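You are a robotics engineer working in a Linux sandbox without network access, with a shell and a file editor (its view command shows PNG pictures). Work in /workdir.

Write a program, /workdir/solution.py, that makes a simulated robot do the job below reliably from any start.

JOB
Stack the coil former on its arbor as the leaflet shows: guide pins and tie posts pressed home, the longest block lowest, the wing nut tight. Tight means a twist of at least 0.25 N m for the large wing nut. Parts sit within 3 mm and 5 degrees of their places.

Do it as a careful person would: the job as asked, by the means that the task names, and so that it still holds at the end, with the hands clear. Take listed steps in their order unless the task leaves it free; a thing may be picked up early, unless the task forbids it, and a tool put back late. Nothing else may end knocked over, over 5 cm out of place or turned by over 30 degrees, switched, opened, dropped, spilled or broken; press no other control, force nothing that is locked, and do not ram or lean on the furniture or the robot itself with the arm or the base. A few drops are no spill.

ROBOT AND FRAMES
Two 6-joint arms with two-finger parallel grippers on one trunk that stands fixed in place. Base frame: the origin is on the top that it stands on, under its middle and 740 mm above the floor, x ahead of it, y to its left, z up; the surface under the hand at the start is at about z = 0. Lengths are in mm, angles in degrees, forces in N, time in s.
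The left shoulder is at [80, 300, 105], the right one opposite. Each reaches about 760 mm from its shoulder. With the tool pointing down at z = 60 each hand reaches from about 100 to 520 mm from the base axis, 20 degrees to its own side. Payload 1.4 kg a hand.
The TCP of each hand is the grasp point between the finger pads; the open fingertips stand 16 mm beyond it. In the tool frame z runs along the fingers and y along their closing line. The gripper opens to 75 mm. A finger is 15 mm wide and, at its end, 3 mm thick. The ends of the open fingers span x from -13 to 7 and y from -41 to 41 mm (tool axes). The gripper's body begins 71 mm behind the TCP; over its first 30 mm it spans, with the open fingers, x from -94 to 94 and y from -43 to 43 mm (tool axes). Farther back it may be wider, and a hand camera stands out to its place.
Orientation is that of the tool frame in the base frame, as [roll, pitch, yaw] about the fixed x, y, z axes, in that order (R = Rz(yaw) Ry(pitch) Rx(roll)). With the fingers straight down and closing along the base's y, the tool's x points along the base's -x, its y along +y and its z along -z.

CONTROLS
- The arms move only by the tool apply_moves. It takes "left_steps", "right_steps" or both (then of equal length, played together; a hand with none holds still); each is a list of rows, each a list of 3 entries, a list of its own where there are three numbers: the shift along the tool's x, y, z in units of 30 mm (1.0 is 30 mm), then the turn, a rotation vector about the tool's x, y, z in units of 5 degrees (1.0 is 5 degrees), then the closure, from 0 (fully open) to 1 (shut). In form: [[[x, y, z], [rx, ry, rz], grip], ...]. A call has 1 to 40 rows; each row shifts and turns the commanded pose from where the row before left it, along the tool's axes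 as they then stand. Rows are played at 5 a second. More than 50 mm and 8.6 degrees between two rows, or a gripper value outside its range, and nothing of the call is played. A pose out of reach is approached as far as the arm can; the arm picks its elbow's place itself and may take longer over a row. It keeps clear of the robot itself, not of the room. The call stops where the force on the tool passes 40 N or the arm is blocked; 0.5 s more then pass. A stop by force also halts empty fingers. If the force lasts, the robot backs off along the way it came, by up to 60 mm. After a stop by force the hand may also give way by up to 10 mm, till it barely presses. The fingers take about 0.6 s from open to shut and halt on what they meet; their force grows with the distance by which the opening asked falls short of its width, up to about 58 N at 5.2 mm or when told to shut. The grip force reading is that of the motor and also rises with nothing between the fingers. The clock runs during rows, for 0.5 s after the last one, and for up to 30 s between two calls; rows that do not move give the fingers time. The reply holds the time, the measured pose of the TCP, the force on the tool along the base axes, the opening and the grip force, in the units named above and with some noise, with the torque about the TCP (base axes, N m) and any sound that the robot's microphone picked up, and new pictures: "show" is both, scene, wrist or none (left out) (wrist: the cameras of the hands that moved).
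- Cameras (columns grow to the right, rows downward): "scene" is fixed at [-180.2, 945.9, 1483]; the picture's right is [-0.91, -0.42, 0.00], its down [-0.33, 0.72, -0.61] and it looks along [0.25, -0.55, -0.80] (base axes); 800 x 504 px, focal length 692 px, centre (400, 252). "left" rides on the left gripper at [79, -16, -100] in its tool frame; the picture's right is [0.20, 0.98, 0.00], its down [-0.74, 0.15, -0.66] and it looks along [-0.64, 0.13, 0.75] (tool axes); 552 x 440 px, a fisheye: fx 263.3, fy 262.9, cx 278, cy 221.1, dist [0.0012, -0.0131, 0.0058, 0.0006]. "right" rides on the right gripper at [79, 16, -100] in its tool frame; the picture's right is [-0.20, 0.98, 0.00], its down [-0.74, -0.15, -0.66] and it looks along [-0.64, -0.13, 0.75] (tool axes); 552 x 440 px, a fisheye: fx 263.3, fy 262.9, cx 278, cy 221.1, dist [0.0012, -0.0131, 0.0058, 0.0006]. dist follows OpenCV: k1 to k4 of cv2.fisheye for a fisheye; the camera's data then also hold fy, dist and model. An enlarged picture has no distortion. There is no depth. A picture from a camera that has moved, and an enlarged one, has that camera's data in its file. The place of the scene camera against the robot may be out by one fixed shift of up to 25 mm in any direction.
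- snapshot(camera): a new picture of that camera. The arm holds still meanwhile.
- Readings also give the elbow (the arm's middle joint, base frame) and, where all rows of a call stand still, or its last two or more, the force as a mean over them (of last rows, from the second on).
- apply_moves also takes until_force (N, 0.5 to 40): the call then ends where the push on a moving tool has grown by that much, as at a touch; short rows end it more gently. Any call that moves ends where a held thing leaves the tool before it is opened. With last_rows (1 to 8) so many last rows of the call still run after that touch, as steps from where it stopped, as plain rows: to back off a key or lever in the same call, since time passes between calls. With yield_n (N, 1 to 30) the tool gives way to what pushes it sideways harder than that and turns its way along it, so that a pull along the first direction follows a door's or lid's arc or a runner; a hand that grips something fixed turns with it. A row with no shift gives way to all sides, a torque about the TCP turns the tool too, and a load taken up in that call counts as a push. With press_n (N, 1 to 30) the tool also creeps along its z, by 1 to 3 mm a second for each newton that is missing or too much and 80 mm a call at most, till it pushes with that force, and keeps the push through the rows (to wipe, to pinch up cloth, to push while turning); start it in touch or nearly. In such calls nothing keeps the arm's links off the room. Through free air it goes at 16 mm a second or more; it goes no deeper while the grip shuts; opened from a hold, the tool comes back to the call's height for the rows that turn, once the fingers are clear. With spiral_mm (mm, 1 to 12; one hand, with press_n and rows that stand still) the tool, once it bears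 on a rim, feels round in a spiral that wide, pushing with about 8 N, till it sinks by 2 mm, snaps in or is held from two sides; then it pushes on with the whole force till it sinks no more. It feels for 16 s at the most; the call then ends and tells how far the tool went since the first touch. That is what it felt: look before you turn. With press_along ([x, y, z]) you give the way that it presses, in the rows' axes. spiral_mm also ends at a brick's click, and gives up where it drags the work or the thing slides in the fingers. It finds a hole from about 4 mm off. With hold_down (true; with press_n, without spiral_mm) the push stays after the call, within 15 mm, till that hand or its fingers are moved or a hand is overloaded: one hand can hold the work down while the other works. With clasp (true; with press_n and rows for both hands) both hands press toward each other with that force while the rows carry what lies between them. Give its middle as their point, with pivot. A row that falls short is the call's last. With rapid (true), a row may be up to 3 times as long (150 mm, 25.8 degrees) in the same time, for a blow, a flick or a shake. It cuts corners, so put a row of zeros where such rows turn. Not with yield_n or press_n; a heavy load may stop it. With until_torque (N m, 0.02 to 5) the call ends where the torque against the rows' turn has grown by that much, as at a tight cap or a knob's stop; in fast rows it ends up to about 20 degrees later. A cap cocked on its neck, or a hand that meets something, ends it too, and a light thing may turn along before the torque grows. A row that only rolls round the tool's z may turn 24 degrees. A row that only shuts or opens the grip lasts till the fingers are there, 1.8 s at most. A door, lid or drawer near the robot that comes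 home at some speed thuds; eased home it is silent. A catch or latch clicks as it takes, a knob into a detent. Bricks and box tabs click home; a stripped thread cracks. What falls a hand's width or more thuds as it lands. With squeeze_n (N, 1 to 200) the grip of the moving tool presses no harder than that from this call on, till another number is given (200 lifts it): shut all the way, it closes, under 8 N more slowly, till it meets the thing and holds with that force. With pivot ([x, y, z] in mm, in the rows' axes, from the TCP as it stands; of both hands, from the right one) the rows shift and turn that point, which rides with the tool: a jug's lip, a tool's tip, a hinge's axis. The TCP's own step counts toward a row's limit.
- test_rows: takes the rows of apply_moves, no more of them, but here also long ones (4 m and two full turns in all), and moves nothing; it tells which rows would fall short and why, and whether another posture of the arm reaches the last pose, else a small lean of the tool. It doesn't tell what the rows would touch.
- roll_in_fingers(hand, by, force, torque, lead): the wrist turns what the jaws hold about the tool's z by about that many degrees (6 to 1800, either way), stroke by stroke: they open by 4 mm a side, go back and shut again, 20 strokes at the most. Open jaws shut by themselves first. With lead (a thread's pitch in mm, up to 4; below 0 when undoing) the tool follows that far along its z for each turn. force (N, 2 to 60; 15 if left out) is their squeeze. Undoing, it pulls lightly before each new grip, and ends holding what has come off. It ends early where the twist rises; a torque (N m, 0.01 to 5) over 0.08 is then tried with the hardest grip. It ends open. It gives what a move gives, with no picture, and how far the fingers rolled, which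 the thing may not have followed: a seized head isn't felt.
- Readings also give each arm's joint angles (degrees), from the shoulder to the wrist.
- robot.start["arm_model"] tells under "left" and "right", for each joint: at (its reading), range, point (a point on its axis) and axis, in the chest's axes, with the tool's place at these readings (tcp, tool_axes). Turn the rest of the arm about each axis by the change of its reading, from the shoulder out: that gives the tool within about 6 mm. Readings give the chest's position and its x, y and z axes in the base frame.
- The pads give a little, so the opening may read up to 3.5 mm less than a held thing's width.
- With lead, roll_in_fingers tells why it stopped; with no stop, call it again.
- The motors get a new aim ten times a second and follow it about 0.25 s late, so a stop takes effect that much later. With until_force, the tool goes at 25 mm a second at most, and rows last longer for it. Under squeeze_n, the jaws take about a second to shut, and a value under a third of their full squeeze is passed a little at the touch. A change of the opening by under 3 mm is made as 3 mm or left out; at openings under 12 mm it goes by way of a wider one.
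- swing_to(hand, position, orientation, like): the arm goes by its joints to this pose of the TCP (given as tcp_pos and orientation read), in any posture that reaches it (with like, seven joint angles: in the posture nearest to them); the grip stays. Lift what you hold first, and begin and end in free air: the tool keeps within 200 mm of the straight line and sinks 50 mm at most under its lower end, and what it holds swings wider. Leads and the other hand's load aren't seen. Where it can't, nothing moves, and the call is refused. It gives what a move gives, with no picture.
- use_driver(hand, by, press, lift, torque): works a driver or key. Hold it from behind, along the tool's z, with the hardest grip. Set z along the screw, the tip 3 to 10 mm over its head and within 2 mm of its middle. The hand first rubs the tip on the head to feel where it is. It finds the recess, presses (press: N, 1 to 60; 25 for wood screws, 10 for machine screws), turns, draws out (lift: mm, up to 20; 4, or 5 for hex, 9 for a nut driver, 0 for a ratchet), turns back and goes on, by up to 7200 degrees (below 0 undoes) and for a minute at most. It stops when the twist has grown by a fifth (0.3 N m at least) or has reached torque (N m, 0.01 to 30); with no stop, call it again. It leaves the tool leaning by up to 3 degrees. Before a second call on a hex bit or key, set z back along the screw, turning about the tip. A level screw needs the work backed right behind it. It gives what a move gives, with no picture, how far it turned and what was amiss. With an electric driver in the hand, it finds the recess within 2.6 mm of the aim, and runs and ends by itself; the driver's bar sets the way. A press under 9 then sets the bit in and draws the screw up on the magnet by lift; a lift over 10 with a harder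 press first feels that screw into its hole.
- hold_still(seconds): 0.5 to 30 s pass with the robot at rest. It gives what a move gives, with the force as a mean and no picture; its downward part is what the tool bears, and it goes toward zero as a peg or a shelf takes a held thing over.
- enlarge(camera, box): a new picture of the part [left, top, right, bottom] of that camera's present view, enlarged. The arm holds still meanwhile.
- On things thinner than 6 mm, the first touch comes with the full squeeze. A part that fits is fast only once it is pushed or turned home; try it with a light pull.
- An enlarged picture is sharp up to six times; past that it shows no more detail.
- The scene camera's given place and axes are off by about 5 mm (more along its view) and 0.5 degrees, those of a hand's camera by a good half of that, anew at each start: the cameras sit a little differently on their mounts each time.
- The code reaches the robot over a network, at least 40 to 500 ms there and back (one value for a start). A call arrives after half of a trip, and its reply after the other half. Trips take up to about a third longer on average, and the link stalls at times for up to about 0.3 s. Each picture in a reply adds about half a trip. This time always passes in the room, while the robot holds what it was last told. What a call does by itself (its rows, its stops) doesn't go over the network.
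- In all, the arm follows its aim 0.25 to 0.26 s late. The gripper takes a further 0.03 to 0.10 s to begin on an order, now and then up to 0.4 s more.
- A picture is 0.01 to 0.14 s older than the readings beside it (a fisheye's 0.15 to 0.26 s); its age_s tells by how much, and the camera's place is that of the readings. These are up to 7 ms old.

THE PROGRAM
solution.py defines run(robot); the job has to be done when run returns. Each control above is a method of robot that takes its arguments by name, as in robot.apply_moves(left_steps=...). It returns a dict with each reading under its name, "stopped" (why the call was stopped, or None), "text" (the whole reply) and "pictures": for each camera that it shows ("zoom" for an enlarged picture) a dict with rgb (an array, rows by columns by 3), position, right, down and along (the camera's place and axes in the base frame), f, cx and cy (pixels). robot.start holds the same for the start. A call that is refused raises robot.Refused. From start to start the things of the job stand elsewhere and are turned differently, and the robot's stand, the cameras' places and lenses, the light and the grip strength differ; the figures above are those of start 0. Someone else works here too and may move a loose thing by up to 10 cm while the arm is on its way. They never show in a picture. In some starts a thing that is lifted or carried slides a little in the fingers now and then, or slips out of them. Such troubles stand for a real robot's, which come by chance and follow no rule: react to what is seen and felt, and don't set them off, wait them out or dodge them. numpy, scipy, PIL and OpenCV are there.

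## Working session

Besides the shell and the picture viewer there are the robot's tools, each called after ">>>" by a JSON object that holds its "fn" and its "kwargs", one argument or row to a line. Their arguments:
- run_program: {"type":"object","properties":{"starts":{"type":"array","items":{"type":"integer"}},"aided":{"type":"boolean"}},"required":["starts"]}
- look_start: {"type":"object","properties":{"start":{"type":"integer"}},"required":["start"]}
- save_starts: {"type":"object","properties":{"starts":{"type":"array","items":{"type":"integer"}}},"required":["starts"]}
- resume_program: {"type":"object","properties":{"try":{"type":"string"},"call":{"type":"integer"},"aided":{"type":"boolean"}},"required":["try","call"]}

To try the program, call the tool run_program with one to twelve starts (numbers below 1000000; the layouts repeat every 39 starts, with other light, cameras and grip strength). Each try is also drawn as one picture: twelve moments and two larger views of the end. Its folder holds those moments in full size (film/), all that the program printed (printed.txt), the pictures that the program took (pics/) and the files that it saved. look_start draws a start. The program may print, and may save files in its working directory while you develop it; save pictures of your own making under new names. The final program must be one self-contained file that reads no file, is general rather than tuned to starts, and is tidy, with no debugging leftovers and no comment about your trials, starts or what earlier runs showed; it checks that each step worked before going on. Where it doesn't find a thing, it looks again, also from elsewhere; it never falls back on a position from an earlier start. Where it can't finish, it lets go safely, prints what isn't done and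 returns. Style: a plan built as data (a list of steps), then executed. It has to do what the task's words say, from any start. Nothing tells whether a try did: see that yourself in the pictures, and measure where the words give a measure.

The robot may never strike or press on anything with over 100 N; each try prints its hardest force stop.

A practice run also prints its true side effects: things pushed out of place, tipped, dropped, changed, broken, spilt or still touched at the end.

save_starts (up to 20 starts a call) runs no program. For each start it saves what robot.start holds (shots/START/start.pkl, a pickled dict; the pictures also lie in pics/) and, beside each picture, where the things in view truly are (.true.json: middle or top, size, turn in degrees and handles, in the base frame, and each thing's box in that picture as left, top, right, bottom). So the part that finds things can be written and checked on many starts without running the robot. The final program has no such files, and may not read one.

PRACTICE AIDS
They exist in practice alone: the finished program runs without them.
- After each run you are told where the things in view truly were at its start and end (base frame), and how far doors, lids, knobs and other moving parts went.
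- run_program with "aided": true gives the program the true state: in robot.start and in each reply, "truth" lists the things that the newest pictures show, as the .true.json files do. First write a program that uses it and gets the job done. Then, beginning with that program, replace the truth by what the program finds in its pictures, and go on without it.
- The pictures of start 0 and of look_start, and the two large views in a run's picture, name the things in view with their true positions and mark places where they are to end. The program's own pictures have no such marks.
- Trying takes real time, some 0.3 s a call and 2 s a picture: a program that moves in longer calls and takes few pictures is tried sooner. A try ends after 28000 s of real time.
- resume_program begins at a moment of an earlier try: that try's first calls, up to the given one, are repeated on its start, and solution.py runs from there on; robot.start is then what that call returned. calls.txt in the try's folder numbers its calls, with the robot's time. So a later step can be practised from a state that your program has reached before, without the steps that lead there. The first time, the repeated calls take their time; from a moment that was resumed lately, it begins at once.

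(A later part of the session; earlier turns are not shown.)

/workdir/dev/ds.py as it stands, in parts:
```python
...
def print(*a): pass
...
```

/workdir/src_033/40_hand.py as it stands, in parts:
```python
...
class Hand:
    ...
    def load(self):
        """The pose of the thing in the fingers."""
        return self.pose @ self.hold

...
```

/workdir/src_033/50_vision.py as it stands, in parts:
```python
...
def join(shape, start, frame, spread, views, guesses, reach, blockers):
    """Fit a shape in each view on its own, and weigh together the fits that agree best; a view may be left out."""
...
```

```bash
cd /workdir; ls runs | sed 's/_.*//' | sort | uniq -c | tr '\n' ';'; echo; for r in $(ls runs | sed 's/_.*//' | sort -u); do n=$(ls -d runs/${r}_* | wc -l); t=$(ls -dt runs/${r}_* | head -1); c=0; for d in runs/${r}_*; do [ -f $d/calls.txt ] && c=$((c+$(wc -l < $d/calls.txt))); done; echo "$r n=$n calls=$c $(date -r $t +%m-%d_%H:%M)"; done; ls runs | tail -30
```

```text
      1 002;      1 004;      1 005;      3 006;      6 007;      1 008;      2 009;     12 010;      4 011;      1 012;      4 013;      2 014;      1 015;      1 016;      1 017;      1 018;      1 019;      4 020;      4 021;     12 022;     12 023;     11 024;      1 025;      3 026;     12 027;      1 028;     12 029;     12 030;     12 031;     12 032;     12 033;     12 034;
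002 n=1 calls=0 01-03_07:03
004 n=1 calls=8 01-03_07:03
005 n=1 calls=50 01-03_07:03
006 n=3 calls=123 01-03_07:03
007 n=6 calls=507 01-03_07:03
008 n=1 calls=58 01-03_07:03
009 n=2 calls=128 01-03_07:03
010 n=12 calls=456 01-03_07:03
011 n=4 calls=176 01-03_07:03
012 n=1 calls=94 01-03_07:03
013 n=4 calls=441 01-03_07:03
014 n=2 calls=180 01-03_07:03
015 n=1 calls=76 01-03_07:03
016 n=1 calls=81 01-03_07:03
017 n=1 calls=85 01-03_07:03
018 n=1 calls=100 01-03_07:03
019 n=1 calls=152 01-03_07:03
020 n=4 calls=546 01-03_07:03
021 n=4 calls=1231 01-03_07:03
022 n=12 calls=2082 01-03_07:03
023 n=12 calls=3746 01-03_07:03
024 n=11 calls=8904 01-03_07:03
025 n=1 calls=671 01-03_07:10
026 n=3 calls=318 01-03_07:18
027 n=12 calls=5557 01-03_08:46
028 n=1 calls=264 01-03_09:29
029 n=12 calls=5178 01-03_10:22
030 n=12 calls=3277 01-03_11:13
031 n=12 calls=1616 01-03_11:39
032 n=12 calls=8290 01-03_14:52
033 n=12 calls=7743 01-03_23:33
034 n=12 calls=8233 01-04_02:33
032_start398
032_start399
032_start401
032_start409
032_start410
032_start411
033_start549
033_start553
033_start556
033_start558
033_start559
033_start560
033_start562
033_start564
033_start568
033_start570
033_start571
033_start574
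034_start561
034_start563
034_start569
034_start573
034_start575
034_start576
034_start577
034_start578
034_start579
034_start581
034_start583
034_start584
```

```bash
cd /workdir; cat src/80_handling.py
```

```text
# ---------------------------------------------------------------------------------------------------- handling

IN_HAND = (2, 0.7, 2, 1, 4, 1)          # how far a held thing may be from where it was, in the tool frame
POOR = -15.0                            # a grip that rates lower is worth a detour


class Handler(World):
    """Takes parts up and brings them to the arbor."""

    def spare(self, kind):
        """The things of this kind that are known and not yet in place."""
        return [thing for thing in self.all(kind) if thing.pose is not None and not thing.placed]

    def holder(self):
        return next((hand for hand in self.hands if hand.held), None)

    def depth(self, step, pose):
        """How far past the step's rim a part at this pose has gone onto the arbor; zero if it is elsewhere."""
        x, y, z = where(inverse(self.arbor.pose @ shift(step.x)) @ pose)
        return max(step.rim - z, 0.0) if math.hypot(x, y) < 8 and z > step.home - 8 else 0.0

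    @contextlib.contextmanager
    def foreseeing(self, steps):
        """Plan as if these steps were done."""
        parts = [Thing(step.kind, self.arbor.pose @ shift(step.x, 0, step.home), True) for step in steps]
        self.things += parts
        try:
            yield
        finally:
            self.things = [thing for thing in self.things if thing not in parts]

    def choose(self, step):
        """The best grip on a part for this step, of those that also suit the arbor."""
        things = [thing for thing in self.spare(step.kind) if self.depth(step, thing.pose)] or self.spare(step.kind)
        whim = np.random.default_rng(self.setbacks)
        options = []
        for hand in self.hands:
            space = self.room(hand, things)
            options += [(plan_placing(space, self.arbor.pose, step, grip).rating - norm(where(grip)[:2]) / 3
                         + whim.uniform(0, 3 * self.setbacks), hand, grip) for grip in step.kind.grips]
        spaces = {(hand, thing): picking_space(self, hand, thing, [thing]) for hand in self.hands for thing in things}
        best = Grasp(-np.inf)
        for rating, hand, grip in sorted(options, key=lambda option: -option[0]):
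            for thing in things if rating + 15 > best.rating else ():
                grasp = plan_picking(spaces[hand, thing], thing, grip, max(ABOVE, self.depth(step, thing.pose) + 10))
                grasp.rating += rating - norm(thing.middle - arm_base(hand.side)) / 40
                best = max(best, grasp, key=lambda grasp: grasp.rating)
        return best

    def look_again(self, hand, thing):
        """Bring a loose thing's pose up to date from close by; it is lost if it should show and doesn't."""
        view, blockers = self.closeup(hand, thing.middle, 170), self.blockers(thing)
        if thing.kind is PIN and thing.pose[Z, Z] > 0.9:
            found = self.locate_pin(thing.pose, view, blockers, 9)
        else:
            found = self.locate(thing.kind, thing.pose, view, blockers, 0.48)
        if not found and view.expect(thing.kind.shape, thing.pose, blockers)[3] < 0.6:
            return
        if not found:
            self.mislay(thing)
            raise Setback(f"the {thing.kind.name} is no longer where it was")
        thing.pose = found.pose

    def mislay(self, thing):
        """Forget where a thing is; with a pin that stood in its block, also the block and the other pin."""
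        block = self.all(PIN_BLOCK)[0]
        self.last_seen = thing.middle
        if thing.kind is PIN and block.pose is not None and norm(where(thing.pose) - where(block.pose)) < 32:
            for each in (block, *self.spare(PIN)):
                each.pose = None
        thing.pose = None

    def hover(self, grasp):
        """Look at the thing from above its grip; returns the tool's pose for the grip."""
        if grasp.hand is None:
            raise Setback("the part does not lie where it can be gripped")
        hand, thing, kind = grasp.hand, grasp.thing, grasp.thing.kind
        self.park(hand.partner)
        planned = thing.pose @ grasp.grip
        self.go(hand, hand.model.joints(shift(z=ABOVE) @ planned), grasp.opening)
        self.look_again(hand, thing)
        tools = thing.pose @ spins(kind) @ grasp.grip
        tool = tools[np.argmin(abs(tools - planned)[:, :3, :3].sum((1, 2)))]
        if strides(np.array([planned, tool]))[0] > 40 or norm(where(tool) - where(planned)) > 10:
            raise Setback(f"the {kind.name} lies otherwise than it did")
        return tool

    def shove(self, grasp):
        """Push a thing along the table with the shut fingertips."""
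        hand, thing, tool = grasp.hand, grasp.thing, self.hover(grasp)
        hand.prepare_grip(0)
        hand.line(shift(z=20) @ tool, tool, pace=GENTLE, free=False)
        push = deflection(hand.joints, hand.side, (0, 0, -5 * thing.kind.is_flat), where(tool))
        if (hand.pose - tool)[Z, 3] < 8:
            thing.pose, tool = grasp.shove @ [thing.pose, tool]
            hand.line(tool, pace=GENTLE, free=False, strain=push)
        hand.line(shift(z=ABOVE) @ tool, free=False)
        hand.grip(grasp.opening)
        self.look_again(hand, thing)

    def seize(self, grasp):
        """Go down to the thing and shut the fingers on it."""
        hand, thing, lane = grasp.hand, grasp.thing, self.hover(grasp)
        tool = lane @ shift(*grasp.sidestep)
        hand.line(*shift(z=(20, 15, 15)) @ [lane, lane, tool], tool, pace=GENTLE, free=not any(grasp.sidestep))
        if norm(where(hand.pose) - where(tool)) > 1.8:
            hand.line(tool)
        hand.grip(0)
        if not thing.kind.width - 4.5 < hand.opening < (grasp.width + grasp.opening) / 2:
            hand.prepare_grip(grasp.opening)
            hand.line(shift(z=ABOVE) @ tool)
            self.mislay(thing)
            raise Setback(f"the fingers did not close well on the {thing.kind.name}")
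        hand.held, hand.hold, hand.snapped = thing, inverse(tool) @ thing.pose, False
        return hand

    def slide(self, hand, start, rise):
        """Move the load straight up or down from a pose, in stages so that the arm is not wound up if it catches;
        returns whether it got there."""
        for stage in np.linspace(0, rise, math.ceil(abs(rise) / 22) + 1)[1:]:
            tool = shift(z=stage) @ start @ inverse(hand.hold)
            for _ in range(3):
                hand.line(tool, pace=GENTLE, free=False, rest=0)
                self.check_grip(hand)
                if (tool - hand.pose)[Z, 3] * np.sign(rise) < 7:
                    break
                hand.relax()
                hand.line(shift(z=-28 * np.sign(rise)) @ tool, pace=GENTLE, free=False, rest=0)
            else:
                return False
        return True

    def lift(self, hand, step):
        """Raise the load off the table, or off the arbor, and see how it sits in the fingers."""
        depth = self.depth(step, hand.load)
        if depth and not self.slide(hand, hand.load, depth + 10):
            self.let_go(hand)
            raise Setback(f"the {step.kind.name} sticks on the arbor")
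        if bottom(step.kind, hand.load) < 35:
            hand.line(shift(z=ABOVE) @ hand.pose)
        self.sight_load(hand)

    def check_grip(self, hand):
        if hand.has_dropped:
            raise Setback(f"the {hand.held.kind.name} slipped out of the fingers")

    def true_view(self, hand, point, span, frame):
        """An enlarged view whose pose is corrected by the arbor: first with all that is on it, then by itself."""
        view, arbor = self.closeup(hand, point, span), self.arbor.pose
        placed = [thing for thing in self.things if thing.placed and thing.kind is not NUT]
        slack, depths = 3.5, (0, -9, 9)
        view.doubt = np.diag(np.repeat((slack, 0.4), 3) ** 2)
        for parts, tilt in ((placed, 0.01), ([], 0.4)):
            shape = assembled(*((part.kind, *where(inverse(arbor) @ part.pose)[::2].round()) for part in parts))
            blockers, spread = self.blockers(self.arbor, *parts), np.repeat((slack, tilt), 3)
            guesses = align(shape, shift(*np.outer(view.pose[:3, Z], depths)) @ arbor, 2.7 * slack, [view], blockers)
            found = best_of(fit(shape, arbor, frame, spread, [view], blockers, guess=guess) for guess in guesses)
            if found.support > 0.4:
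                correction, slack, depths = arbor @ inverse(found.pose), 0.8, (0,)
                view.pose = correction @ view.pose
                view.doubt = inverse(found.rows.T @ found.rows + np.diag(1 / spread ** 2)) + 0.3 ** 2 * np.eye(6)
                hand.model.offset = hand.model.offset + where(correction @ frame - frame)
        return view

    def sight_load(self, hand, watched=False):
        """See how the thing sits in the fingers; with the other hand watching, against the arbor."""
        self.check_grip(hand)
        kind = hand.held.kind
        middle = carry(hand.load, kind.shape.middle)
        views = ([self.true_view(each, middle, 150, hand.pose) for each in self.hands] if watched
                 else [self.closeup(hand, middle, 150)])
        fits, blockers = [], self.blockers(hand.held)
        for slack, enough in ((1, 0.6), (3, 0.4)):
            tilts = np.arange(-4 * slack, 4 * slack + 1) * 70 / kind.shape.radius
            rolls = np.arange(1 - slack, slack) * 10 if kind is NUT else (0,)
            depths = (0,) if watched or kind is NUT else np.arange(1 - slack, slack, 2) * 3
            guesses = [shift(*views[0].pose[:3, Z] * depth) @ hand.pose @ turn(Y, tilt) @ hand.hold @ turn(Z, roll)
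                       for tilt in tilts[abs(tilts) < 12 * slack] for roll in rolls for depth in depths]
            spread = np.multiply(IN_HAND, [slack, 1, slack, len(rolls), slack, len(rolls)])
            fits.append(join(kind.shape, hand.load, hand.pose, spread, views, guesses, 3 * slack, blockers))
            found = best_of(fits)
            if found.support > enough:
                hand.hold = inverse(hand.pose) @ found.pose
                return
        raise Setback(f"the {kind.name} does not show well in the fingers")

    def withdraw(self, hand, distance=55.0):
        """Take the open fingers away from what they are round: upward or backward, whichever has more room."""
        space, ways = Space(self, hand, floor=0), []
        for share in np.linspace(0, 1, 5):
            way = unit((1 - share) * np.array([0, 0, 1.0]) - share * hand.pose[:3, Z])
            path = hand.model.joints(shift(*np.outer(way, np.linspace(0, distance, 8)[1:])) @ hand.pose)
            path = path[np.minimum.accumulate(leeway(path)) > 1]
            gaps = np.array([space.clearance(joints, hand.opening) for joints in path])
            ways.append((np.where(gaps < 2, 20 * (gaps - 2), 5 + gaps.clip(max=10)).sum(), path))
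        hand.follow([hand.joints, *max(ways, key=lambda way: way[0])[1]], SLOW)

    def let_go(self, hand):
        thing = hand.held
        thing.pose, hand.held = hand.load, None
        hand.prepare_grip(min(hand.opening + 14, OPEN))
        return thing

    def put_down(self, hand, pose):
        thing, tool = hand.held, pose @ inverse(hand.hold)
        self.park(hand.partner)
        self.go(hand, hand.model.joints(shift(z=ABOVE) @ tool))
        self.check_grip(hand)
        hand.line(shift(z=-2) @ tool, pace=GENTLE, free=False)
        self.let_go(hand).pose = shift(z=-bottom(thing.kind, pose)) @ pose
        hand.line(shift(z=ABOVE) @ tool)
        self.look_again(hand, thing)

    def move_out(self, grasp, step, earlier=()):
        """Lay a part where it can be gripped well for its step, also once the earlier steps are done."""
        if grasp.shove is not None:
            return self.shove(grasp)
        hand = self.seize(grasp)
        hand.line(shift(z=ABOVE) @ hand.pose)
        self.check_grip(hand)
        with self.foreseeing(earlier):
            pose = plan_regrasp(self, hand, step)
        self.put_down(hand, pose)

    def move_in_time(self, step, earlier):
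        """Move the step's parts away from the arbor if the earlier steps would leave little room to grip them."""
        if self.holder():
            self.put_down(self.holder(), plan_regrasp(self, self.holder(), step))
        if self.lost(step.kind):
            raise Setback(f"the {step.kind.name} is not found")
        for thing in self.spare(step.kind):
            if norm(thing.middle - where(self.arbor.pose)) < 220:
                with self.foreseeing(earlier):
                    later = plan_moving(self, thing).rating
                now = plan_freeing(self, thing) if later < CRAMPED else Grasp(later)
                if now.rating > later + 2:
                    self.move_out(now, step, earlier)

    def make_room(self, step, grasp):
        """Move a part for this step into the open if that is much easier than this grasp; returns whether it was."""
        lying = [thing for thing in self.spare(step.kind) if thing.middle[Z] < 40]
        rough = max((plan_freeing(self, thing) for thing in lying), key=lambda way: way.rating, default=grasp)
        if rough.rating > grasp.rating + 25:
            self.move_out(rough, step)
            return True
        if grasp.hand is None and lying:
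            self.mislay(lying[0])
            raise Setback(f"no {step.kind.name} lies within reach")
        return False

    def fetch(self, step):
        """Get the step's part into a hand that can seat it; returns the hand and how."""
        for _ in range(5):
            hand = self.holder()
            if hand is None:
                grasp = self.choose(step)
                if grasp.rating < POOR and self.make_room(step, grasp):
                    continue
                hand = self.seize(grasp)
            self.lift(hand, step)
            placing = plan_placing(self.room(hand), self.arbor.pose, step, inverse(hand.hold))
            if placing.seat is not None:
                return hand, placing
            self.put_down(hand, plan_regrasp(self, hand, step))
        raise Setback(f"the {step.kind.name} was not got into a good grip")

    def watch(self, hand, target, postures):
        """Put the other hand's camera where it sees the target from another side than this hand's does.

        This hand is going to take the postures, the first of them while it is watched.
        """
        watcher = hand.partner
        tool = hand.model.tool(postures[0])
        own = unit(target - where(tool @ hand.model.lens()))
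        blockers = self.bodies() + [(hand.shape, shift(z=rise) @ tool, 3) for rise in (-3, 15)]
        space = Space(self, watcher, others=[hand.joints, *postures])
        steep = (30, 48, 14)[self.setbacks % 3]
        posture = space.vantage(target, (180, 215, 250, 300), lambda joints, sight: (
            abs(steepness(sight) - steep) + 50 * abs(sight @ own) + 0.05 * norm(joints - watcher.joints)), blockers)
        self.go(watcher, posture, OPEN)
```

```bash
cd /workdir; cat src/85_steps.py src/90_plan.py
```

```text
# -------------------------------------------------------------------------------------------- seating the parts

HOLE_DEPTH = 10.0
PIN_TOPS = 108 - HOLE_DEPTH
THREAD = 99.0                           # the height at which the thread takes the nut
TIGHT = 0.55                            # N m: well over what is asked, as the arm's friction is in the reading
STALL = 0.3
STROKE = 97.0                           # as far as a hand can swing round the nut
PITCH = 1.5


def height(hand, seat):
    """How far the hand's load is above its seat."""
    return (inverse(seat) @ hand.load)[Z, 3]


def off_centre(hand, seat):
    return norm(where(inverse(seat) @ hand.load)[:2])


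def holding_at(hand, seat, heights):
    """The tool's poses that have the load so far above its seat."""
    return shift(z=heights) @ seat @ inverse(hand.hold)


def dip(hand, seat, rim, depth, sway):
    """Lift the load clear of a rim and lower it so far past it.  The wrist sways first, which frees sticking joints."""
    tools = holding_at(hand, seat, rim + np.array([10, 3, -depth]))
    axis = joint_axes(links(hand.joints, hand.side), hand.side)[4] @ tools[0, :3, :3]
    hand.line(tools[0] @ twist([0, 0, 0, *sway * axis]), *tools[1:], pace=GENTLE, free=False, rest=1)


def aim_anew(hand, seat, aim, attempt):
    """Move the aim against the side on which the load has come down beside its seat; less with each attempt."""
    miss = where(inverse(seat) @ hand.load)[:2].clip(-4, 4)
    return aim @ shift(*-miss * max(1 / (attempt + 2), 0.3))


def rub(hand, seat, radius):
    """Slide the load round in a narrowing spiral under a light push, so that it drops past what it has caught on."""
    share, level = np.linspace(0, 1, 57), height(hand, seat)
    reach, angle = radius * np.minimum(7 * share, 1.1 * (1 - share)), 7 * math.pi * share
    tools = shift(reach * np.cos(angle), reach * np.sin(angle)) @ holding_at(hand, seat, level - 1)
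    strain = deflection(hand.joints, hand.side, (0, 0, -3), carry(seat, (0, 0, level)))
    hand.follow(hand.model.joints(tools), radius / 2.5, free=False, strain=strain, rest=0)
    hand.push(holding_at(hand, seat, height(hand, seat)), (0, 0, 0), where(seat))


def swing(hand, axis, tool, angles, pace, rest=0, **options):
    """Take the hand round an axis from one angle to another, which count from this pose of the tool."""
    path = hand.model.joints(about(axis, np.linspace(*angles, 10)[1:]) @ tool)
    hand.follow(path, pace, free=False, rest=rest, rapid=pace > TRAVEL, **options)


def stroke(hand, axis, tool, start, briskly, enough):
    """Grip the nut at the start angle and turn it toward zero; where it stalls, go on bit by bit up to enough torque.

    Returns the angle and the torque reached, and whether the fingers kept a proper hold.
    """
    if start < STROKE - 8:
        swing(hand, axis, tool, (STROKE, start), TRAVEL)
    hand.prepare_grip(0)
    try:
        swing(hand, axis, tool, (start, 0), BRISK if briskly else 14, until_torque=STALL)
        end, trials = 0, 0
    except Setback:
        end, trials = yaw_of(hand.pose @ inverse(tool)), 3
    while end > -17 and abs(hand.torque[Z]) < enough and (trials > 0 or abs(hand.torque[Z]) > 0.6 * STALL):
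        end, trials = end - np.clip((enough + 0.15 - abs(hand.torque[Z])) / STIFFNESS[-1] / RAD, 1.5, 3), trials - 1
        with contextlib.suppress(Setback):
            hand.follow([hand.model.joints(about(axis, end) @ tool)], free=False, rest=0)
    torque, has_held = abs(hand.torque[Z]), hand.opening > 15
    with contextlib.suppress(Setback):
        hand.relax()
    hand.prepare_grip(OPEN)
    return end, torque, has_held


class Builder(Handler):
    """Seats the parts on the arbor."""

    def present(self, step):
        """Fetch the step's part and hold it over its seat, in sight of both cameras."""
        hand, placing = self.fetch(step)
        seat = placing.seat
        above = hand.model.joints(holding_at(hand, seat, step.rim + np.array([25, 18, 10])))
        self.park(hand.partner)
        self.go(hand, above[np.argmax(np.minimum(leeway(above), 3))])
        self.check_grip(hand)
        way_down = hand.model.joints(holding_at(hand, seat, np.linspace(step.rim, placing.low, 4)))
        self.watch(hand, carry(seat, (0, 0, step.rim + 5)), way_down)
        self.sight_load(hand, watched=True)
        return hand, placing

    def enter_hole(self, hand, seat):
        """Lower a pin or a post into the mouth of its hole; where it catches, rub it in, or lift it and aim anew."""
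        def is_seen_inside():
            self.sight_load(hand, watched=True)
            return height(hand, seat) < -1.5 and off_centre(hand, seat) < 1.3

        aim = seat
        for attempt in range(6):
            dip(hand, aim, 0, 5, 3 * (-1) ** attempt)
            aim = aim_anew(hand, seat, aim, attempt)
            if hand.snapped or is_seen_inside():
                return
            level = height(hand, seat)
            if off_centre(hand, seat) < 2 or attempt % 2:
                rub(hand, seat, 3)
                if hand.snapped or height(hand, seat) < level - 4.5 or is_seen_inside() or off_centre(hand, seat) < 0.6:
                    return
        raise Setback(f"the {hand.held.kind.name} does not go into its hole")

    def pass_rim(self, hand, seat, rim):
        """Lower the load over the end of the shaft, or of the pins, which may lean; where it catches, aim anew."""
        aim, whim = seat, np.random.default_rng(self.setbacks)
        for attempt in range(10):
            if rim == SHAFT:
                dip(hand, aim @ shift(*whim.normal(0, 0.1 * attempt, 2)), rim, 11, 3 * (-1) ** attempt)
                aim = aim_anew(hand, seat, aim, attempt)
            else:
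                dip(hand, seat @ turn(Z, attempt // 2 * 2.2 * (-1) ** attempt), rim, 11, 0)
            self.check_grip(hand)
            if height(hand, seat) > rim - 6 and attempt % 4 == 3:
                rub(hand, seat, 3)
            if height(hand, seat) < rim - 6:
                return
            if attempt % 2 == 0:
                dip(hand, seat, rim, -2.5, 0)
                self.sight_load(hand, watched=True)
        raise Setback(f"the {hand.held.kind.name} does not go on")

    def sight_seated(self, thing, seat, heights, hands, enough=0.4):
        """See how high, and how far turned, a part sits on the arbor; returns the height."""
        kind, shape = thing.kind, thing.kind.shape
        target = carry(seat, shape.middle + (0, 0, np.mean(heights)))
        views = [self.true_view(hand, target, 130 + np.ptp(heights), shift(*target)) for hand in hands]
        guesses = []
        for level in heights:
            turns_freely = kind is NUT or abs(level - PIN_TOPS) < 2
            guesses += [shift(z=level) @ seat @ turn(Z, by)
                        for by in (np.arange(-90, 90, 250 / shape.radius) if turns_freely else (0,))]
        start, spread = shift(z=np.mean(heights)) @ seat, (0.7, 0.7, 5 + np.ptp(heights), 2, 2, 200)
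        found = join(shape, start, shift(*target), spread, views, guesses, 2, self.blockers(thing))
        if found.support < enough:
            raise Setback(f"the {kind.name} does not show on the arbor")
        thing.pose = found.pose
        return (inverse(seat) @ found.pose)[Z, 3]

    def is_home(self, thing, seat, step, start, enough=0.4):
        """Whether a part that was let go at the height start now sits where it should."""
        heights = np.arange(step.home - 2, max(start, step.home) + 3, 2.5)
        thing.placed = self.sight_seated(thing, seat, heights, self.hands, enough) < step.home + step.slack
        if thing.placed and thing.kind is not NUT:
            thing.pose = shift(z=step.home) @ seat
        return thing.placed

    def leave(self, hand, step, seat):
        """Let the load go; unless it has snapped home, see that it has sunk to its place."""
        thing, start = hand.held, height(hand, seat)
        self.let_go(hand).pose = shift(z=step.home) @ seat
        thing.placed = hand.snapped
        self.withdraw(hand)
        if not thing.placed and not self.is_home(thing, seat, step, start):
            raise Setback(f"the {step.kind.name} sits too high")

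    def press_in(self, step):
        """Set a pin or a post in its hole, and press harder and harder till it is heard to snap home."""
        hand = self.holder()
        if not hand and any(self.depth(step, thing.pose) > 1 for thing in self.spare(step.kind)):
            hand = self.seize(self.choose(step))
        elif not (hand and hand.snapped):
            hand, placing = self.present(step)
            self.enter_hole(hand, placing.seat)
        seat = shift(*carry(self.arbor.pose, (step.x, 0, 0))) @ turn(Z, yaw_of(hand.load))
        pressed = holding_at(hand, seat, step.home)
        for force in (9, 18, 26, 34):
            if not hand.snapped:
                hand.push(pressed, (0, 0, -force), where(seat))
        hand.push(pressed, (0, 0, 0), where(seat))
        if not hand.snapped:
            raise Setback(f"the {step.kind.name} does not snap in")
        self.leave(hand, step, seat)

    def stack(self, step):
        """Thread a part over the shaft, and over the guide pins if it goes so low, and lower it to its place."""
        hand, placing = self.present(step)
        for rim in (SHAFT, PIN_TOPS):
            if rim > step.home:
                self.pass_rim(hand, placing.seat, rim)
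        level = height(hand, placing.seat)
        if level > placing.low + 3:
            self.slide(hand, shift(z=level) @ placing.seat, placing.low + 1 - level)
        self.leave(hand, step, placing.seat)

    def inspect_seat(self, thing, step):
        """Look from two sides whether a part is on the step's seat; it is lost if it doesn't show there."""
        seat = self.arbor.pose @ shift(step.x)
        target = carry(seat, (0, 0, step.home + 2 * step.kind.shape.middle[Z] + 2))
        thing.pose, self.last_seen = None, target
        for hand in self.hands:
            self.park(hand)
        for hand in self.hands:
            with contextlib.suppress(Setback):
                self.go(hand, Space(self, hand).vantage(target, (220, 260, 300), lambda joints, sight: (
                    abs(steepness(sight) - 25 - 5 * self.setbacks) + 0.05 * norm(joints - REST)), self.bodies()), OPEN)
        with contextlib.suppress(Setback):
            self.is_home(thing, seat, step, step.rim, enough=0.5)

    def free(self, hand):
        """Get an empty hand away from whatever it is round or next to."""
        if hand.closure == 1:
            hand.prepare_grip(min(hand.opening + 14, OPEN))
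        if Space(self, hand, floor=0).clearance(hand.joints, hand.opening) < 8:
            self.withdraw(hand)

    def recover(self, step):
        """After a setback: ease the arms, get the empty hands clear, and find out where the step's parts are."""
        for hand in self.hands:
            hand.relax()
            if hand.has_dropped:
                self.mislay(self.let_go(hand))
            if not hand.held:
                self.free(hand)
        hand = self.holder()
        if hand:
            if self.setbacks % (6 if step.kind is PIN else 3) == 0 and not self.depth(step, hand.load):
                self.put_down(hand, plan_regrasp(self, hand, step))
            return
        doubtful = [thing for thing in self.spare(step.kind) if self.depth(step, thing.pose)]
        if self.last_seen is not None and norm((self.last_seen - carry(self.arbor.pose, (step.x, 0, 0)))[:2]) < 30:
            doubtful += self.lost(step.kind)
        if doubtful:
            self.inspect_seat(doubtful[0], step)
        if self.lost(step.kind):
            self.find_lost()

    def plan_turning(self, nut, step):
        """The hand that turns the nut, and its pose at the end of a stroke for a nut at height zero."""
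        axis = self.arbor.pose
        headings, leans = grid(np.arange(0, 360, 10), np.arange(10, 56, 5))
        tools = shift(*where(axis)) @ shift(z=20) @ turn(Z, headings) @ [pinch(lean, 5) for lean in leans]
        moves = np.vstack([about(axis, *grid(np.linspace(-20, STROKE + 3, 4), (step.home, THREAD + 2))),
                           about(axis, [STROKE / 2], THREAD + 25)])
        bonus = np.random.default_rng(self.setbacks).uniform(0, 3 * self.setbacks, len(leans)) - abs(leans - 20) / 2
        ways = {hand: self.room(hand, [nut]).best_way(tools, moves, OPEN, bonus) for hand in self.hands}
        hand = max(ways, key=lambda hand: ways[hand][0])
        if ways[hand][1] is None:
            raise Setback("no hand has room to turn the nut")
        return hand, tools[ways[hand][1]]

    def screw_down(self, step):
        """Turn the nut tight in strokes of about a quarter turn, gripping its neck and its wings' tips by turns."""
        nut, axis = self.all(NUT)[0], self.arbor.pose
        hand, tool = self.plan_turning(nut, step)
        level, stalls, unseen = min((inverse(axis) @ nut.pose)[Z, 3], THREAD), 0, math.inf
        self.park(hand.partner)
        self.go(hand, hand.model.joints(about(axis, STROKE / 2, level + 25) @ tool), OPEN)
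        self.true_view(hand, nut.middle, 150, nut.pose)
        hand.line(about(axis, STROKE / 2, level) @ tool)
        end = STROKE / 2
        for _ in range(40):
            start, briskly = STROKE, level > step.home + 0.9 and not stalls
            must_look = unseen >= 3 or not briskly
            swing(hand, axis, shift(z=level) @ tool, (end, STROKE), BRISK if briskly else TRAVEL, rest=2 * must_look)
            if must_look:
                seen = self.sight_seated(nut, axis, level + np.array([-2, 0, 2]), [hand])
                level += 0.3 * np.clip(seen - level, -3, 3)
                start, unseen = min((yaw_of(nut.pose) - yaw_of(tool, Y) - 25) % 90 + 25, STROKE), 0
            enough = TIGHT - 0.05 * stalls
            end, torque, has_held = stroke(hand, axis, shift(z=level) @ tool, start, briskly, enough)
            level -= PITCH * (start - end) / 360
            unseen += 1 if end == 0 and has_held else math.inf
            if torque >= enough and level < step.home + step.slack:
                return self.withdraw(hand)
            stalls += torque > STALL
            if stalls > 3:
                break
        raise Setback("the nut does not get tight on the stack")

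    def retire(self, step):
        """Lay down whatever is still held for this step, and take both hands clear."""
        with contextlib.suppress(Setback):
            if self.holder() and not self.depth(step, self.holder().load):
                self.put_down(self.holder(), plan_regrasp(self, self.holder(), step))
        for hand in self.hands:
            with contextlib.suppress(Setback):
                if hand.held:
                    self.let_go(hand)
                self.free(hand)
                self.park(hand)
# -------------------------------------------------------------------------------------------------------- plan

ATTEMPTS = 12                           # at one step


def pressed(kind, x):
    return Step(Builder.press_in, kind, x, rim=0, free=-HOLE_DEPTH, home=-HOLE_DEPTH, slack=-math.inf)


def stacked(kind, home):
    return Step(Builder.stack, kind, 0, rim=SHAFT, free=max(home, 70), home=home, slack=2.5)


ASSEMBLY = [
    pressed(PIN, -20), pressed(PIN, 20),
    stacked(PLATE, 0), stacked(RED, 5),
    stacked(PLATE, 17), stacked(YELLOW, 22),
    stacked(PLATE, 34), stacked(GREEN, 39),
    stacked(PLATE, 51), stacked(BLUE, 56),
    stacked(PLATE, 68), stacked(WHITE, 73),
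    stacked(PLATE, 85),
    pressed(POST, -70), pressed(POST, 70),
    Step(Builder.stack, NUT, 0, rim=SHAFT, free=109, home=THREAD, slack=8),
    Step(Builder.screw_down, NUT, 0, rim=THREAD, free=90, home=90, slack=2.5),
]
CLEARING = [replace(step, action=functools.partial(Builder.move_in_time, earlier=ASSEMBLY[2:n]))
            for n, step in enumerate(ASSEMBLY[:-1]) if step.kind not in (PIN, PLATE)]
PLAN = ASSEMBLY[:2] + CLEARING + ASSEMBLY[2:]


def carry_out(builder, step):
    """Do one step, trying again in other ways after a setback."""
    placed = lambda: sum(thing.placed for thing in builder.things)
    before = placed()
    for builder.setbacks in range(ATTEMPTS):
        try:
            if builder.setbacks:
                builder.recover(step)
            if placed() == before:
                step.action(builder, step)
            return
        except (Setback, ValueError, cv2.error) as setback:
            print(f"Setback: {setback}.")
    raise Setback(f"the {step.kind.name} was given up")


def run(robot):
    builder, todo = Builder(robot), list(PLAN)
    try:
        builder.get_ready()
        while todo:
            carry_out(builder, todo[0])
            todo.pop(0)
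        print("The coil former is stacked and its nut is tight.")
    except Setback as setback:
        left = [f"{step.action.__name__} {step.kind.name}" for step in ASSEMBLY if any(step is each for each in todo)]
        print(f"Stopped: {setback}. Not done: {', '.join(left)}.")
    builder.retire((todo or PLAN)[0])
```

```bash
cd /workdir; for d in runs/03[234]_*; do echo "$d calls=$(wc -l < $d/calls.txt) pics=$(ls $d/pics/*.png | wc -l) $(date -r $d/calls.txt +%H:%M:%S) $(ls -tr $d/pics | head -1 | xargs -I{} date -r $d/pics/{} +%H:%M:%S) $(tail -1 $d/calls.txt | cut -c1-60)"; done; tail -3 runs/025*/notes.txt; tail -3 runs/028*/notes.txt
```

```text
runs/032_start390 calls=630 pics=182 00:00:00 00:00:00 630 1530.0 s apply_moves
runs/032_start391 calls=607 pics=170 00:00:00 00:00:00 607 1368.2 s apply_moves
runs/032_start392 calls=667 pics=195 00:00:00 00:00:00 667 1781.3 s apply_moves
runs/032_start394 calls=548 pics=177 00:00:00 00:00:00 548 1498.7 s apply_moves
runs/032_start395 calls=587 pics=171 00:00:00 00:00:00 587 1356.7 s apply_moves
runs/032_start396 calls=608 pics=175 00:00:00 00:00:00 608 1417.3 s apply_moves
runs/032_start398 calls=1376 pics=655 00:00:00 00:00:00 1376 5430.1 s apply_moves
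runs/032_start399 calls=846 pics=249 00:00:00 00:00:00 846 2071.8 s apply_moves
runs/032_start401 calls=554 pics=176 00:00:00 00:00:00 554 1315.8 s apply_moves
runs/032_start409 calls=647 pics=182 00:00:00 00:00:00 647 1440.6 s apply_moves
runs/032_start410 calls=566 pics=165 00:00:00 00:00:00 566 1239.1 s apply_moves
runs/032_start411 calls=654 pics=200 00:00:00 00:00:00 654 1503.9 s apply_moves
runs/033_start549 calls=793 pics=286 00:00:00 00:00:00 793 1975.6 s apply_moves
runs/033_start553 calls=598 pics=181 00:00:00 00:00:00 598 1306.2 s apply_moves
runs/033_start556 calls=558 pics=163 00:00:00 00:00:00 558 1540.7 s apply_moves
runs/033_start558 calls=600 pics=170 00:00:00 00:00:00 600 1554.0 s apply_moves
runs/033_start559 calls=619 pics=187 00:00:00 00:00:00 619 1440.8 s apply_moves
runs/033_start560 calls=609 pics=176 00:00:00 00:00:00 609 1573.7 s apply_moves
runs/033_start562 calls=632 pics=179 00:00:00 00:00:00 632 1649.5 s apply_moves
runs/033_start564 calls=633 pics=183 00:00:00 00:00:00 633 1433.8 s apply_moves
runs/033_start568 calls=615 pics=175 00:00:00 00:00:00 615 1604.4 s apply_moves
runs/033_start570 calls=662 pics=201 00:00:00 00:00:00 662 1605.4 s apply_moves
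runs/033_start571 calls=704 pics=218 00:00:00 00:00:00 704 1804.1 s apply_moves
runs/033_start574 calls=720 pics=200 00:00:00 00:00:00 720 1754.5 s apply_moves
runs/034_start561 calls=612 pics=188 00:00:00 00:00:00 612 1385.0 s apply_moves
runs/034_start563 calls=633 pics=186 00:00:00 00:00:00 633 1346.3 s apply_moves
runs/034_start569 calls=565 pics=159 00:00:00 00:00:00 565 1347.3 s apply_moves
runs/034_start573 calls=607 pics=187 00:00:00 00:00:00 607 1326.0 s apply_moves
runs/034_start575 calls=1001 pics=302 00:00:00 00:00:00 1001 2177.3 s apply_moves
runs/034_start576 calls=640 pics=182 00:00:00 00:00:00 640 1598.1 s apply_moves
runs/034_start577 calls=567 pics=168 00:00:00 00:00:00 567 1314.9 s apply_moves
runs/034_start578 calls=628 pics=190 00:00:00 00:00:00 628 1576.5 s apply_moves
runs/034_start579 calls=1108 pics=339 00:00:00 00:00:00 1108 2725.6 s apply_moves
runs/034_start581 calls=589 pics=167 00:00:00 00:00:00 589 1317.3 s apply_moves
runs/034_start583 calls=677 pics=197 00:00:00 00:00:00 677 1736.1 s apply_moves
runs/034_start584 calls=606 pics=199 00:00:00 00:00:00 606 1428.1 s apply_moves
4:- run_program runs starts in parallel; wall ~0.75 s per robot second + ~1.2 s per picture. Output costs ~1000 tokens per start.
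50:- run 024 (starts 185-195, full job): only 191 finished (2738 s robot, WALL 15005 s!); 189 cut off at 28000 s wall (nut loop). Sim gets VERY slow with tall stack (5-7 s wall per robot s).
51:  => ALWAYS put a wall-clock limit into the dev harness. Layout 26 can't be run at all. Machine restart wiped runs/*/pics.
671 7s 667
1 1s [ 69.2   -9.94 116.27  63.66  89.86  -0.79] 24.336713358073254
264 29s 260
```

```bash
cd /workdir; cat runs/034_start584/printed.txt; cat dev/harness.py; cat tmp/full.py; sed -n 1,80p dev/dbg.py
```

```text
Setback: the guide pin does not show well in the fingers.
Setback: the guide pin does not show well in the fingers.
Setback: the guide pin does not show well in the fingers.
Setback: the guide pin does not show well in the fingers.
Setback: the guide pin does not show well in the fingers.
Setback: the guide pin does not show well in the fingers.
Setback: the plate does not go on.
Setback: the plate does not go on.
Setback: the plate does not go on.
Setback: the fingers did not close well on the red block.
Setback: the yellow block lies otherwise than it did.
Setback: the white block lies otherwise than it did.
Setback: the white block lies otherwise than it did.
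Setback: the white block lies otherwise than it did.
Setback: the white block lies otherwise than it did.
Setback: the white block lies otherwise than it did.
Setback: the white block lies otherwise than it did.
Setback: the left arm was stopped: out of reach.
Setback: the left arm was stopped: stopped in row 3 (left hand): the force on the tool passed its limit at 40 N (the readings are from after the stop); the commanded pose is now the measured one.
Setback: the white block is no longer where it was.
Setback: the white block lies otherwise than it did.
Setback: the left arm was stopped: out of reach.
Setback: the left arm was stopped: out of reach.
Stopped: the white block was given up. Not done: stack white block, stack plate, press_in tie post, press_in tie post, stack wing nut, screw_down wing nut.

# ---- dev harness (not part of the final program)
import pickle, time, traceback, builtins, os
np.set_printoptions(precision=2, suppress=True, linewidth=200)
WALL_LIMIT = globals().get('WALL_LIMIT', 1500)
class TimeUp(BaseException): pass
class Recorder:
    def __init__(s, robot):
        s._r = robot; s.Refused = robot.Refused; s.start = robot.start; s.log = [('start', {}, s.slim(robot.start))]; s.t = robot.start['t']; s.t0 = time.time()
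    def slim(s, r):
        r = dict(r); r['pictures'] = {k: {a: b for a, b in p.items() if a != 'rgb'} for k, p in (r.get('pictures') or {}).items()}
        r['wall'] = time.time()
        return r
    def __getattr__(s, name):
        def call(**k):
            if time.time() - s.t0 > WALL_LIMIT or os.path.exists('/workdir/tmp/STOP'): raise TimeUp()
            try: r = getattr(s._r, name)(**k)
            except s.Refused as e:
                s.log.append((name, k, 'REFUSED ' + str(e))); print('REFUSED', name, e); raise
            s.log.append((name, k, s.slim(r))); s.t = r.get('t', s.t)
            if r.get('stopped'): print('STOPPED', r['stopped'][:90])
            if r.get('heard'): print('HEARD', r['heard'])
            if len(s.log) % 50 == 0: pickle.dump(s.log, open('log.pkl', 'wb'))
            return r
        return call
NOTES = []
def print(*a):
    NOTES.append('%d %.0fs ' % (len(REC.log) - 1, REC.t) + ' '.join(str(x) for x in a))
    with open('notes.txt', 'a') as f: f.write(NOTES[-1] + '\n')
_run = run
def run(robot):
    global REC
    REC = Recorder(robot); t0 = time.time(); c0 = time.process_time()
    try: _run(REC)
    except TimeUp: print('TIME UP')
    except Exception: print(traceback.format_exc()); builtins.print('CRASH')
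    finally:
        pickle.dump(REC.log, open('log.pkl', 'wb'))
        builtins.print(NOTES[-1][:160] if NOTES else '', '| setbacks', sum('Setback' in n for n in NOTES), '| wall', round(time.time() - t0), 'cpu', round(time.process_time() - c0))

WALL_LIMIT=16500

# ---- dev tracing
def _wrap(cls,name,after):
    f=getattr(cls,name)
    def g(s,*a,**k):
        r=f(s,*a,**k);after(s,r,*a,**k);return r
    setattr(cls,name,g)
def _lean(g): return round(float(np.degrees(np.arccos(np.clip(-g[2,2],-1,1)))*np.sign(-g[2,0] or 1)))
_wrap(Handler,'choose',lambda s,r,st:r.hand and print('choose',st.kind.name,r.hand.name,round(r.rating),'lean',_lean(r.grip),where(r.grip).round(),'at',r.thing.middle.round()))
_wrap(Handler,'put_down',lambda s,r,h,p:print('put down at',where(p).round()))
_wrap(Handler,'shove',lambda s,r,g:print('shoved',g.thing.kind.name,g.thing.middle.round()))
SEAT=[np.eye(4)]
_mo=Handler.move_out
def _move_out(s,g,*a):
    if g.hand: T=g.thing.pose@g.grip;print('move out',g.thing.kind.name,g.hand.name,round(g.rating),'at',g.thing.middle.round(),'w',g.width,g.opening,'side',np.round(g.sidestep),'tilt',round(np.degrees(np.arccos(np.clip(-T[2,2],-1,1)))),'roll',round(np.degrees(np.arcsin(T[2,1]))),'skew',round(np.degrees(np.arcsin(min(1,abs(T[:3,1]@g.thing.pose[:3,g.thing.kind.long_axis]))))))
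    _mo(s,g,*a)
Handler.move_out=_move_out
_rub=rub
def rub(h,seat,r): print('  rub',r);_rub(h,seat,r)
_dip=dip
def dip(h,seat,rim,depth,sway):
    _dip(h,seat,rim,depth,sway);print('  dip',rim,depth,untwist(inverse(seat)@h.load).round(1),'F',h.force[2])
_fo=Hand.follow
def _follow(s,path,pace=TRAVEL,free=True,strain=0.0,**o):
    try: _fo(s,path,pace,free,strain,**o)
    finally:
        if s.closure==1 and not s.held: print('  torque',s.torque,'yaw',yaw_of(s.pose,Y).round(1),'w',s.opening,'F',s.force.round())
Hand.follow=_follow
def _fetched(s,r,st): SEAT[0]=r[1].seat;print('placing',round(r[1].rating),'low',r[1].low)
_wrap(Handler,'fetch',_fetched)
_fit=fit;LAST=[]
def fit(*a,**k):
    F=_fit(*a,**k);LAST.append((a[0],F));return F
def _sup(shape): return round(float(max([F.support for sh,F in LAST if sh is shape],default=0)),2)
_sl=Handler.sight_load
def _sight_load(s,h,watched=False):
    old=h.hold;sh=h.held.kind.shape;LAST.clear()
    try: _sl(s,h,watched)
    finally: print('  load',_sup(sh),untwist(h.hold@inverse(old)).round(1),'w',h.opening,*(('at',untwist(inverse(SEAT[0])@h.pose@h.hold).round(1),'F',h.force[2]) if watched else ()))
Handler.sight_load=_sight_load
_la=Handler.look_again
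def _look_again(s,h,t):
    old=t.pose;LAST.clear()
    try: _la(s,h,t)
    finally: print('  again',_sup(t.kind.shape),t.pose is not None and untwist(inverse(old)@t.pose).round(1))
Handler.look_again=_look_again
_ss=Builder.sight_seated
def _sight_seated(s,t,seat,*a,**k):
    LAST.clear()
    try: return _ss(s,t,seat,*a,**k)
    finally: print('  seated',_sup(t.kind.shape),t.pose is not None and untwist(inverse(seat)@t.pose).round(1))
Builder.sight_seated=_sight_seated
_co=carry_out
def carry_out(b,st):
    k=[s is st for s in ASSEMBLY]
    if True in k: mark(b,str(k.index(True)))
    elif st is CLEARING[0]: mark(b,'c')
    _co(b,st)
def save_world(w,name='world.pkl'):
    pickle.dump(dict(things=[(t.kind.name,t.pose) for t in w.things],placed=[t.placed for t in w.things],errors=[h.model.errors for h in w.hands],
      sightings=[w.calibration.sightings[h] for h in w.hands],floor=w.floor,bench=w.bench,last_seen=w.last_seen,
      hands=[dict(aim=h.aim,joints=h.joints,extra_trail=h.extra_trail,closure=h.closure,balance=h.balance,mount=h.model.mount,hold=h.hold,held=h.held and w.things.index(h.held),first=dict(h.first_picture,rgb=h.first_picture['rgb']*0)) for h in w.hands]),open(name,'wb'))
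def load_world(cls,robot,path):
    D=pickle.load(open(path,'rb'));K={k.name:k for k in globals().values() if isinstance(k,Kind)}
    st=dict(robot.start);st['pictures']={n:dict(d['first'],rgb=d['first']['rgb']+1) for n,d in zip(('left','right'),D['hands'])};robot.start=st
    w=cls(robot);w.things=[Thing(K[k],p,pl) for (k,p),pl in zip(D['things'],D['placed'])];w.arbor=w.calibration.arbor=w.things[0];w.floor=D['floor'];w.bench=D['bench'];w.last_seen=D.get('last_seen')
    for h,d,e,s in zip(w.hands,D['hands'],D['errors'],D['sightings']):
        h.model.errors=e;h.model.mount=d['mount'];w.calibration.sightings[h]=s;h.held=d['held'] and w.things[d['held']]
        for k in('aim','joints','extra_trail','closure','balance','hold'): setattr(h,k,d.get(k,getattr(h,k)))
    return w
def mark(w,tag):
    save_world(w,f'state_{tag}.pkl');save_world(w);print('MARK',tag)
```

```bash
cd /workdir; python3 - <<'E'
import pickle,glob,re
for d in sorted(glob.glob('runs/032_*'))+sorted(glob.glob('runs/028_*'))+sorted(glob.glob('runs/026_*')):
    try: L=pickle.load(open(d+'/log.pkl','rb'))
    except Exception as e: print(d,e); continue
    w=[r['wall'] if isinstance(r,dict) else None for _,_,r in L]
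    marks=[(int(l.split()[0]),l.split()[-1]) for l in open(d+'/notes.txt') if 'MARK' in l]
    print(d,len(L),'total',round(w[-1]-w[0]),' '.join(f"{t}:{round(w[i]-w[0])}" for i,t in marks if i<len(w) and w[i]))
E
```

```text
runs/032_start390 631 total 10357 0:282 1:391 c:516 2:665 3:761 4:853 5:988 6:1131 7:1333 8:1560 9:1808 10:2106 11:2343 12:2598 13:2818 14:3598 15:4871 16:5420
runs/032_start391 608 total 9159 0:247 1:303 c:391 2:521 3:601 4:699 5:811 6:918 7:1026 8:1165 9:1410 10:1597 11:1772 12:2098 13:2249 14:3534 15:4659 16:4926
runs/032_start392 668 total 11302 0:308 1:421 c:494 2:647 3:766 4:887 5:1034 6:1168 7:1311 8:1435 9:1609 10:1807 11:2017 12:2314 13:2584 14:5733 15:6383 16:6489
runs/032_start394 549 total 9539 0:332 1:551 c:662 2:662 3:786 4:883 5:1031 6:1168 7:1300 8:1430 9:1599 10:1772 11:1985 12:2147 13:2318 14:3234 15:4298 16:4597
runs/032_start395 588 total 9180 0:234 1:340 c:430 2:430 3:520 4:625 5:767 6:945 7:1126 8:1393 9:1617 10:1775 11:2074 12:2234 13:2461 14:3288 15:4508 16:5131
runs/032_start396 609 total 9292 0:262 1:349 c:429 2:558 3:657 4:783 5:926 6:1079 7:1284 8:1425 9:1551 10:1702 11:1893 12:2244 13:2427 14:3167 15:3955 16:4315
runs/032_start398 1377 total 10932 0:232 1:312 c:408 2:408 3:507 4:590 5:691 6:798 7:1081 8:1199 9:1813 10:2079 11:2262 12:2478 13:2707 14:3464 15:5446
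runs/032_start399 847 total 10180 0:239 1:332 c:403 2:486 3:682 4:787 5:897 6:1443 7:2999 8:4506 9:4677 10:4891 11:5084 12:5220 13:5367 14:5702 15:6096 16:6281
runs/032_start401 555 total 10290 0:233 1:334 c:454 2:454 3:538 4:635 5:738 6:981 7:1079 8:1185 9:1317 10:1436 11:1553 12:1744 13:1878 14:2471 15:5336 16:6227
runs/032_start409 648 total 8239 0:258 1:338 c:409 2:409 3:510 4:610 5:791 6:944 7:1105 8:1334 9:1587 10:1773 11:2079 12:2495 13:2694 14:3451 15:4386 16:4759
runs/032_start410 567 total 8761 0:284 1:374 c:456 2:509 3:591 4:687 5:790 6:888 7:995 8:1203 9:1341 10:1527 11:1629 12:1879 13:2030 14:2624 15:3345 16:3575
runs/032_start411 655 total 9011 0:270 1:355 c:427 2:509 3:617 4:708 5:849 6:1549 7:1779 8:1893 9:2086 10:2241 11:2546 12:2824 13:3022 14:3738 15:4532 16:4785
runs/028_start193 265 total 51 
runs/026_start173 107 total 172 
runs/026_start188 107 total 160 
runs/026_start190 107 total 160 
```

```bash
cd /workdir; for d in runs/032_* runs/021_* runs/025_* runs/028_*; do echo "$d $(tail -1 $d/printed.txt | grep -o 'setbacks.*')"; done; python3 - <<'E'
import pickle,glob,numpy as np
for d in sorted(glob.glob('runs/032_*'))[:12]+sorted(glob.glob('runs/021_*'))+sorted(glob.glob('runs/025_*'))+sorted(glob.glob('runs/024_start191')):
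    try: L=pickle.load(open(d+'/log.pkl','rb'))
    except Exception as e: print(d,e); continue
    L=[x for x in L if isinstance(x[2],dict) and 'wall' in x[2] and 't' in x[2]]
    if len(L)<10: print(d,len(L)); continue
    w=np.array([r['wall'] for _,_,r in L]);t=np.array([r['t'] for _,_,r in L])
    n=len(L);out=[]
    for a in range(0,n-1,60):
        b=min(a+60,n-1);out.append('%.1f'%((w[b]-w[a])/(t[b]-t[a]+1e-9)))
    print(d,' '.join(out))
E
```

```text
runs/032_start390 setbacks 4 | wall 10357 cpu 210
runs/032_start391 setbacks 1 | wall 9159 cpu 198
runs/032_start392 setbacks 6 | wall 11303 cpu 230
runs/032_start394 setbacks 1 | wall 9539 cpu 181
runs/032_start395 setbacks 3 | wall 9180 cpu 179
runs/032_start396 setbacks 4 | wall 9292 cpu 217
runs/032_start398 setbacks 13 | wall 10932 cpu 2928
runs/032_start399 setbacks 8 | wall 10180 cpu 327
runs/032_start401 setbacks 2 | wall 10290 cpu 179
runs/032_start409 setbacks 4 | wall 8239 cpu 215
runs/032_start410 setbacks 0 | wall 8761 cpu 168
runs/032_start411 setbacks 4 | wall 9011 cpu 206
runs/021_start136 
runs/021_start137 
runs/021_start138 
runs/021_start139 
runs/025_start134 setbacks 0 | wall 153 cpu 2
runs/028_start193 setbacks 0 | wall 51 cpu 1
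runs/032_start390 1.8 1.7 2.8 4.2 7.3 11.2 17.5 16.3
runs/032_start391 1.7 2.0 2.2 3.4 9.2 14.3 16.1 13.2
runs/032_start392 1.7 1.8 2.4 3.9 10.7 8.4 14.8 13.0
runs/032_start394 1.7 1.9 2.7 4.5 13.6 16.2 16.5
runs/032_start395 1.8 2.2 3.5 4.2 5.5 14.8 16.7
runs/032_start396 1.9 2.0 2.9 2.8 7.6 17.0 15.4 12.9
runs/032_start398 2.0 2.5 3.6 3.5 6.0 5.8 1.3 1.3 1.3 1.2 1.2 1.1 1.2
runs/032_start399 1.8 2.6 4.8 4.9 6.4 3.2 2.1 3.0 12.9 11.9
runs/032_start401 1.8 2.4 2.5 5.1 22.5 13.8 9.0
runs/032_start409 1.8 2.1 3.2 4.2 7.3 7.5 12.6 11.2
runs/032_start410 1.8 1.8 3.0 3.9 12.3 17.8 18.2
runs/032_start411 1.9 2.2 3.7 3.4 4.0 9.6 15.5 16.5
runs/021_start136 0
runs/021_start137 0
runs/021_start138 0
runs/021_start139 0
runs/025_start134 5
runs/024_start191 0
```

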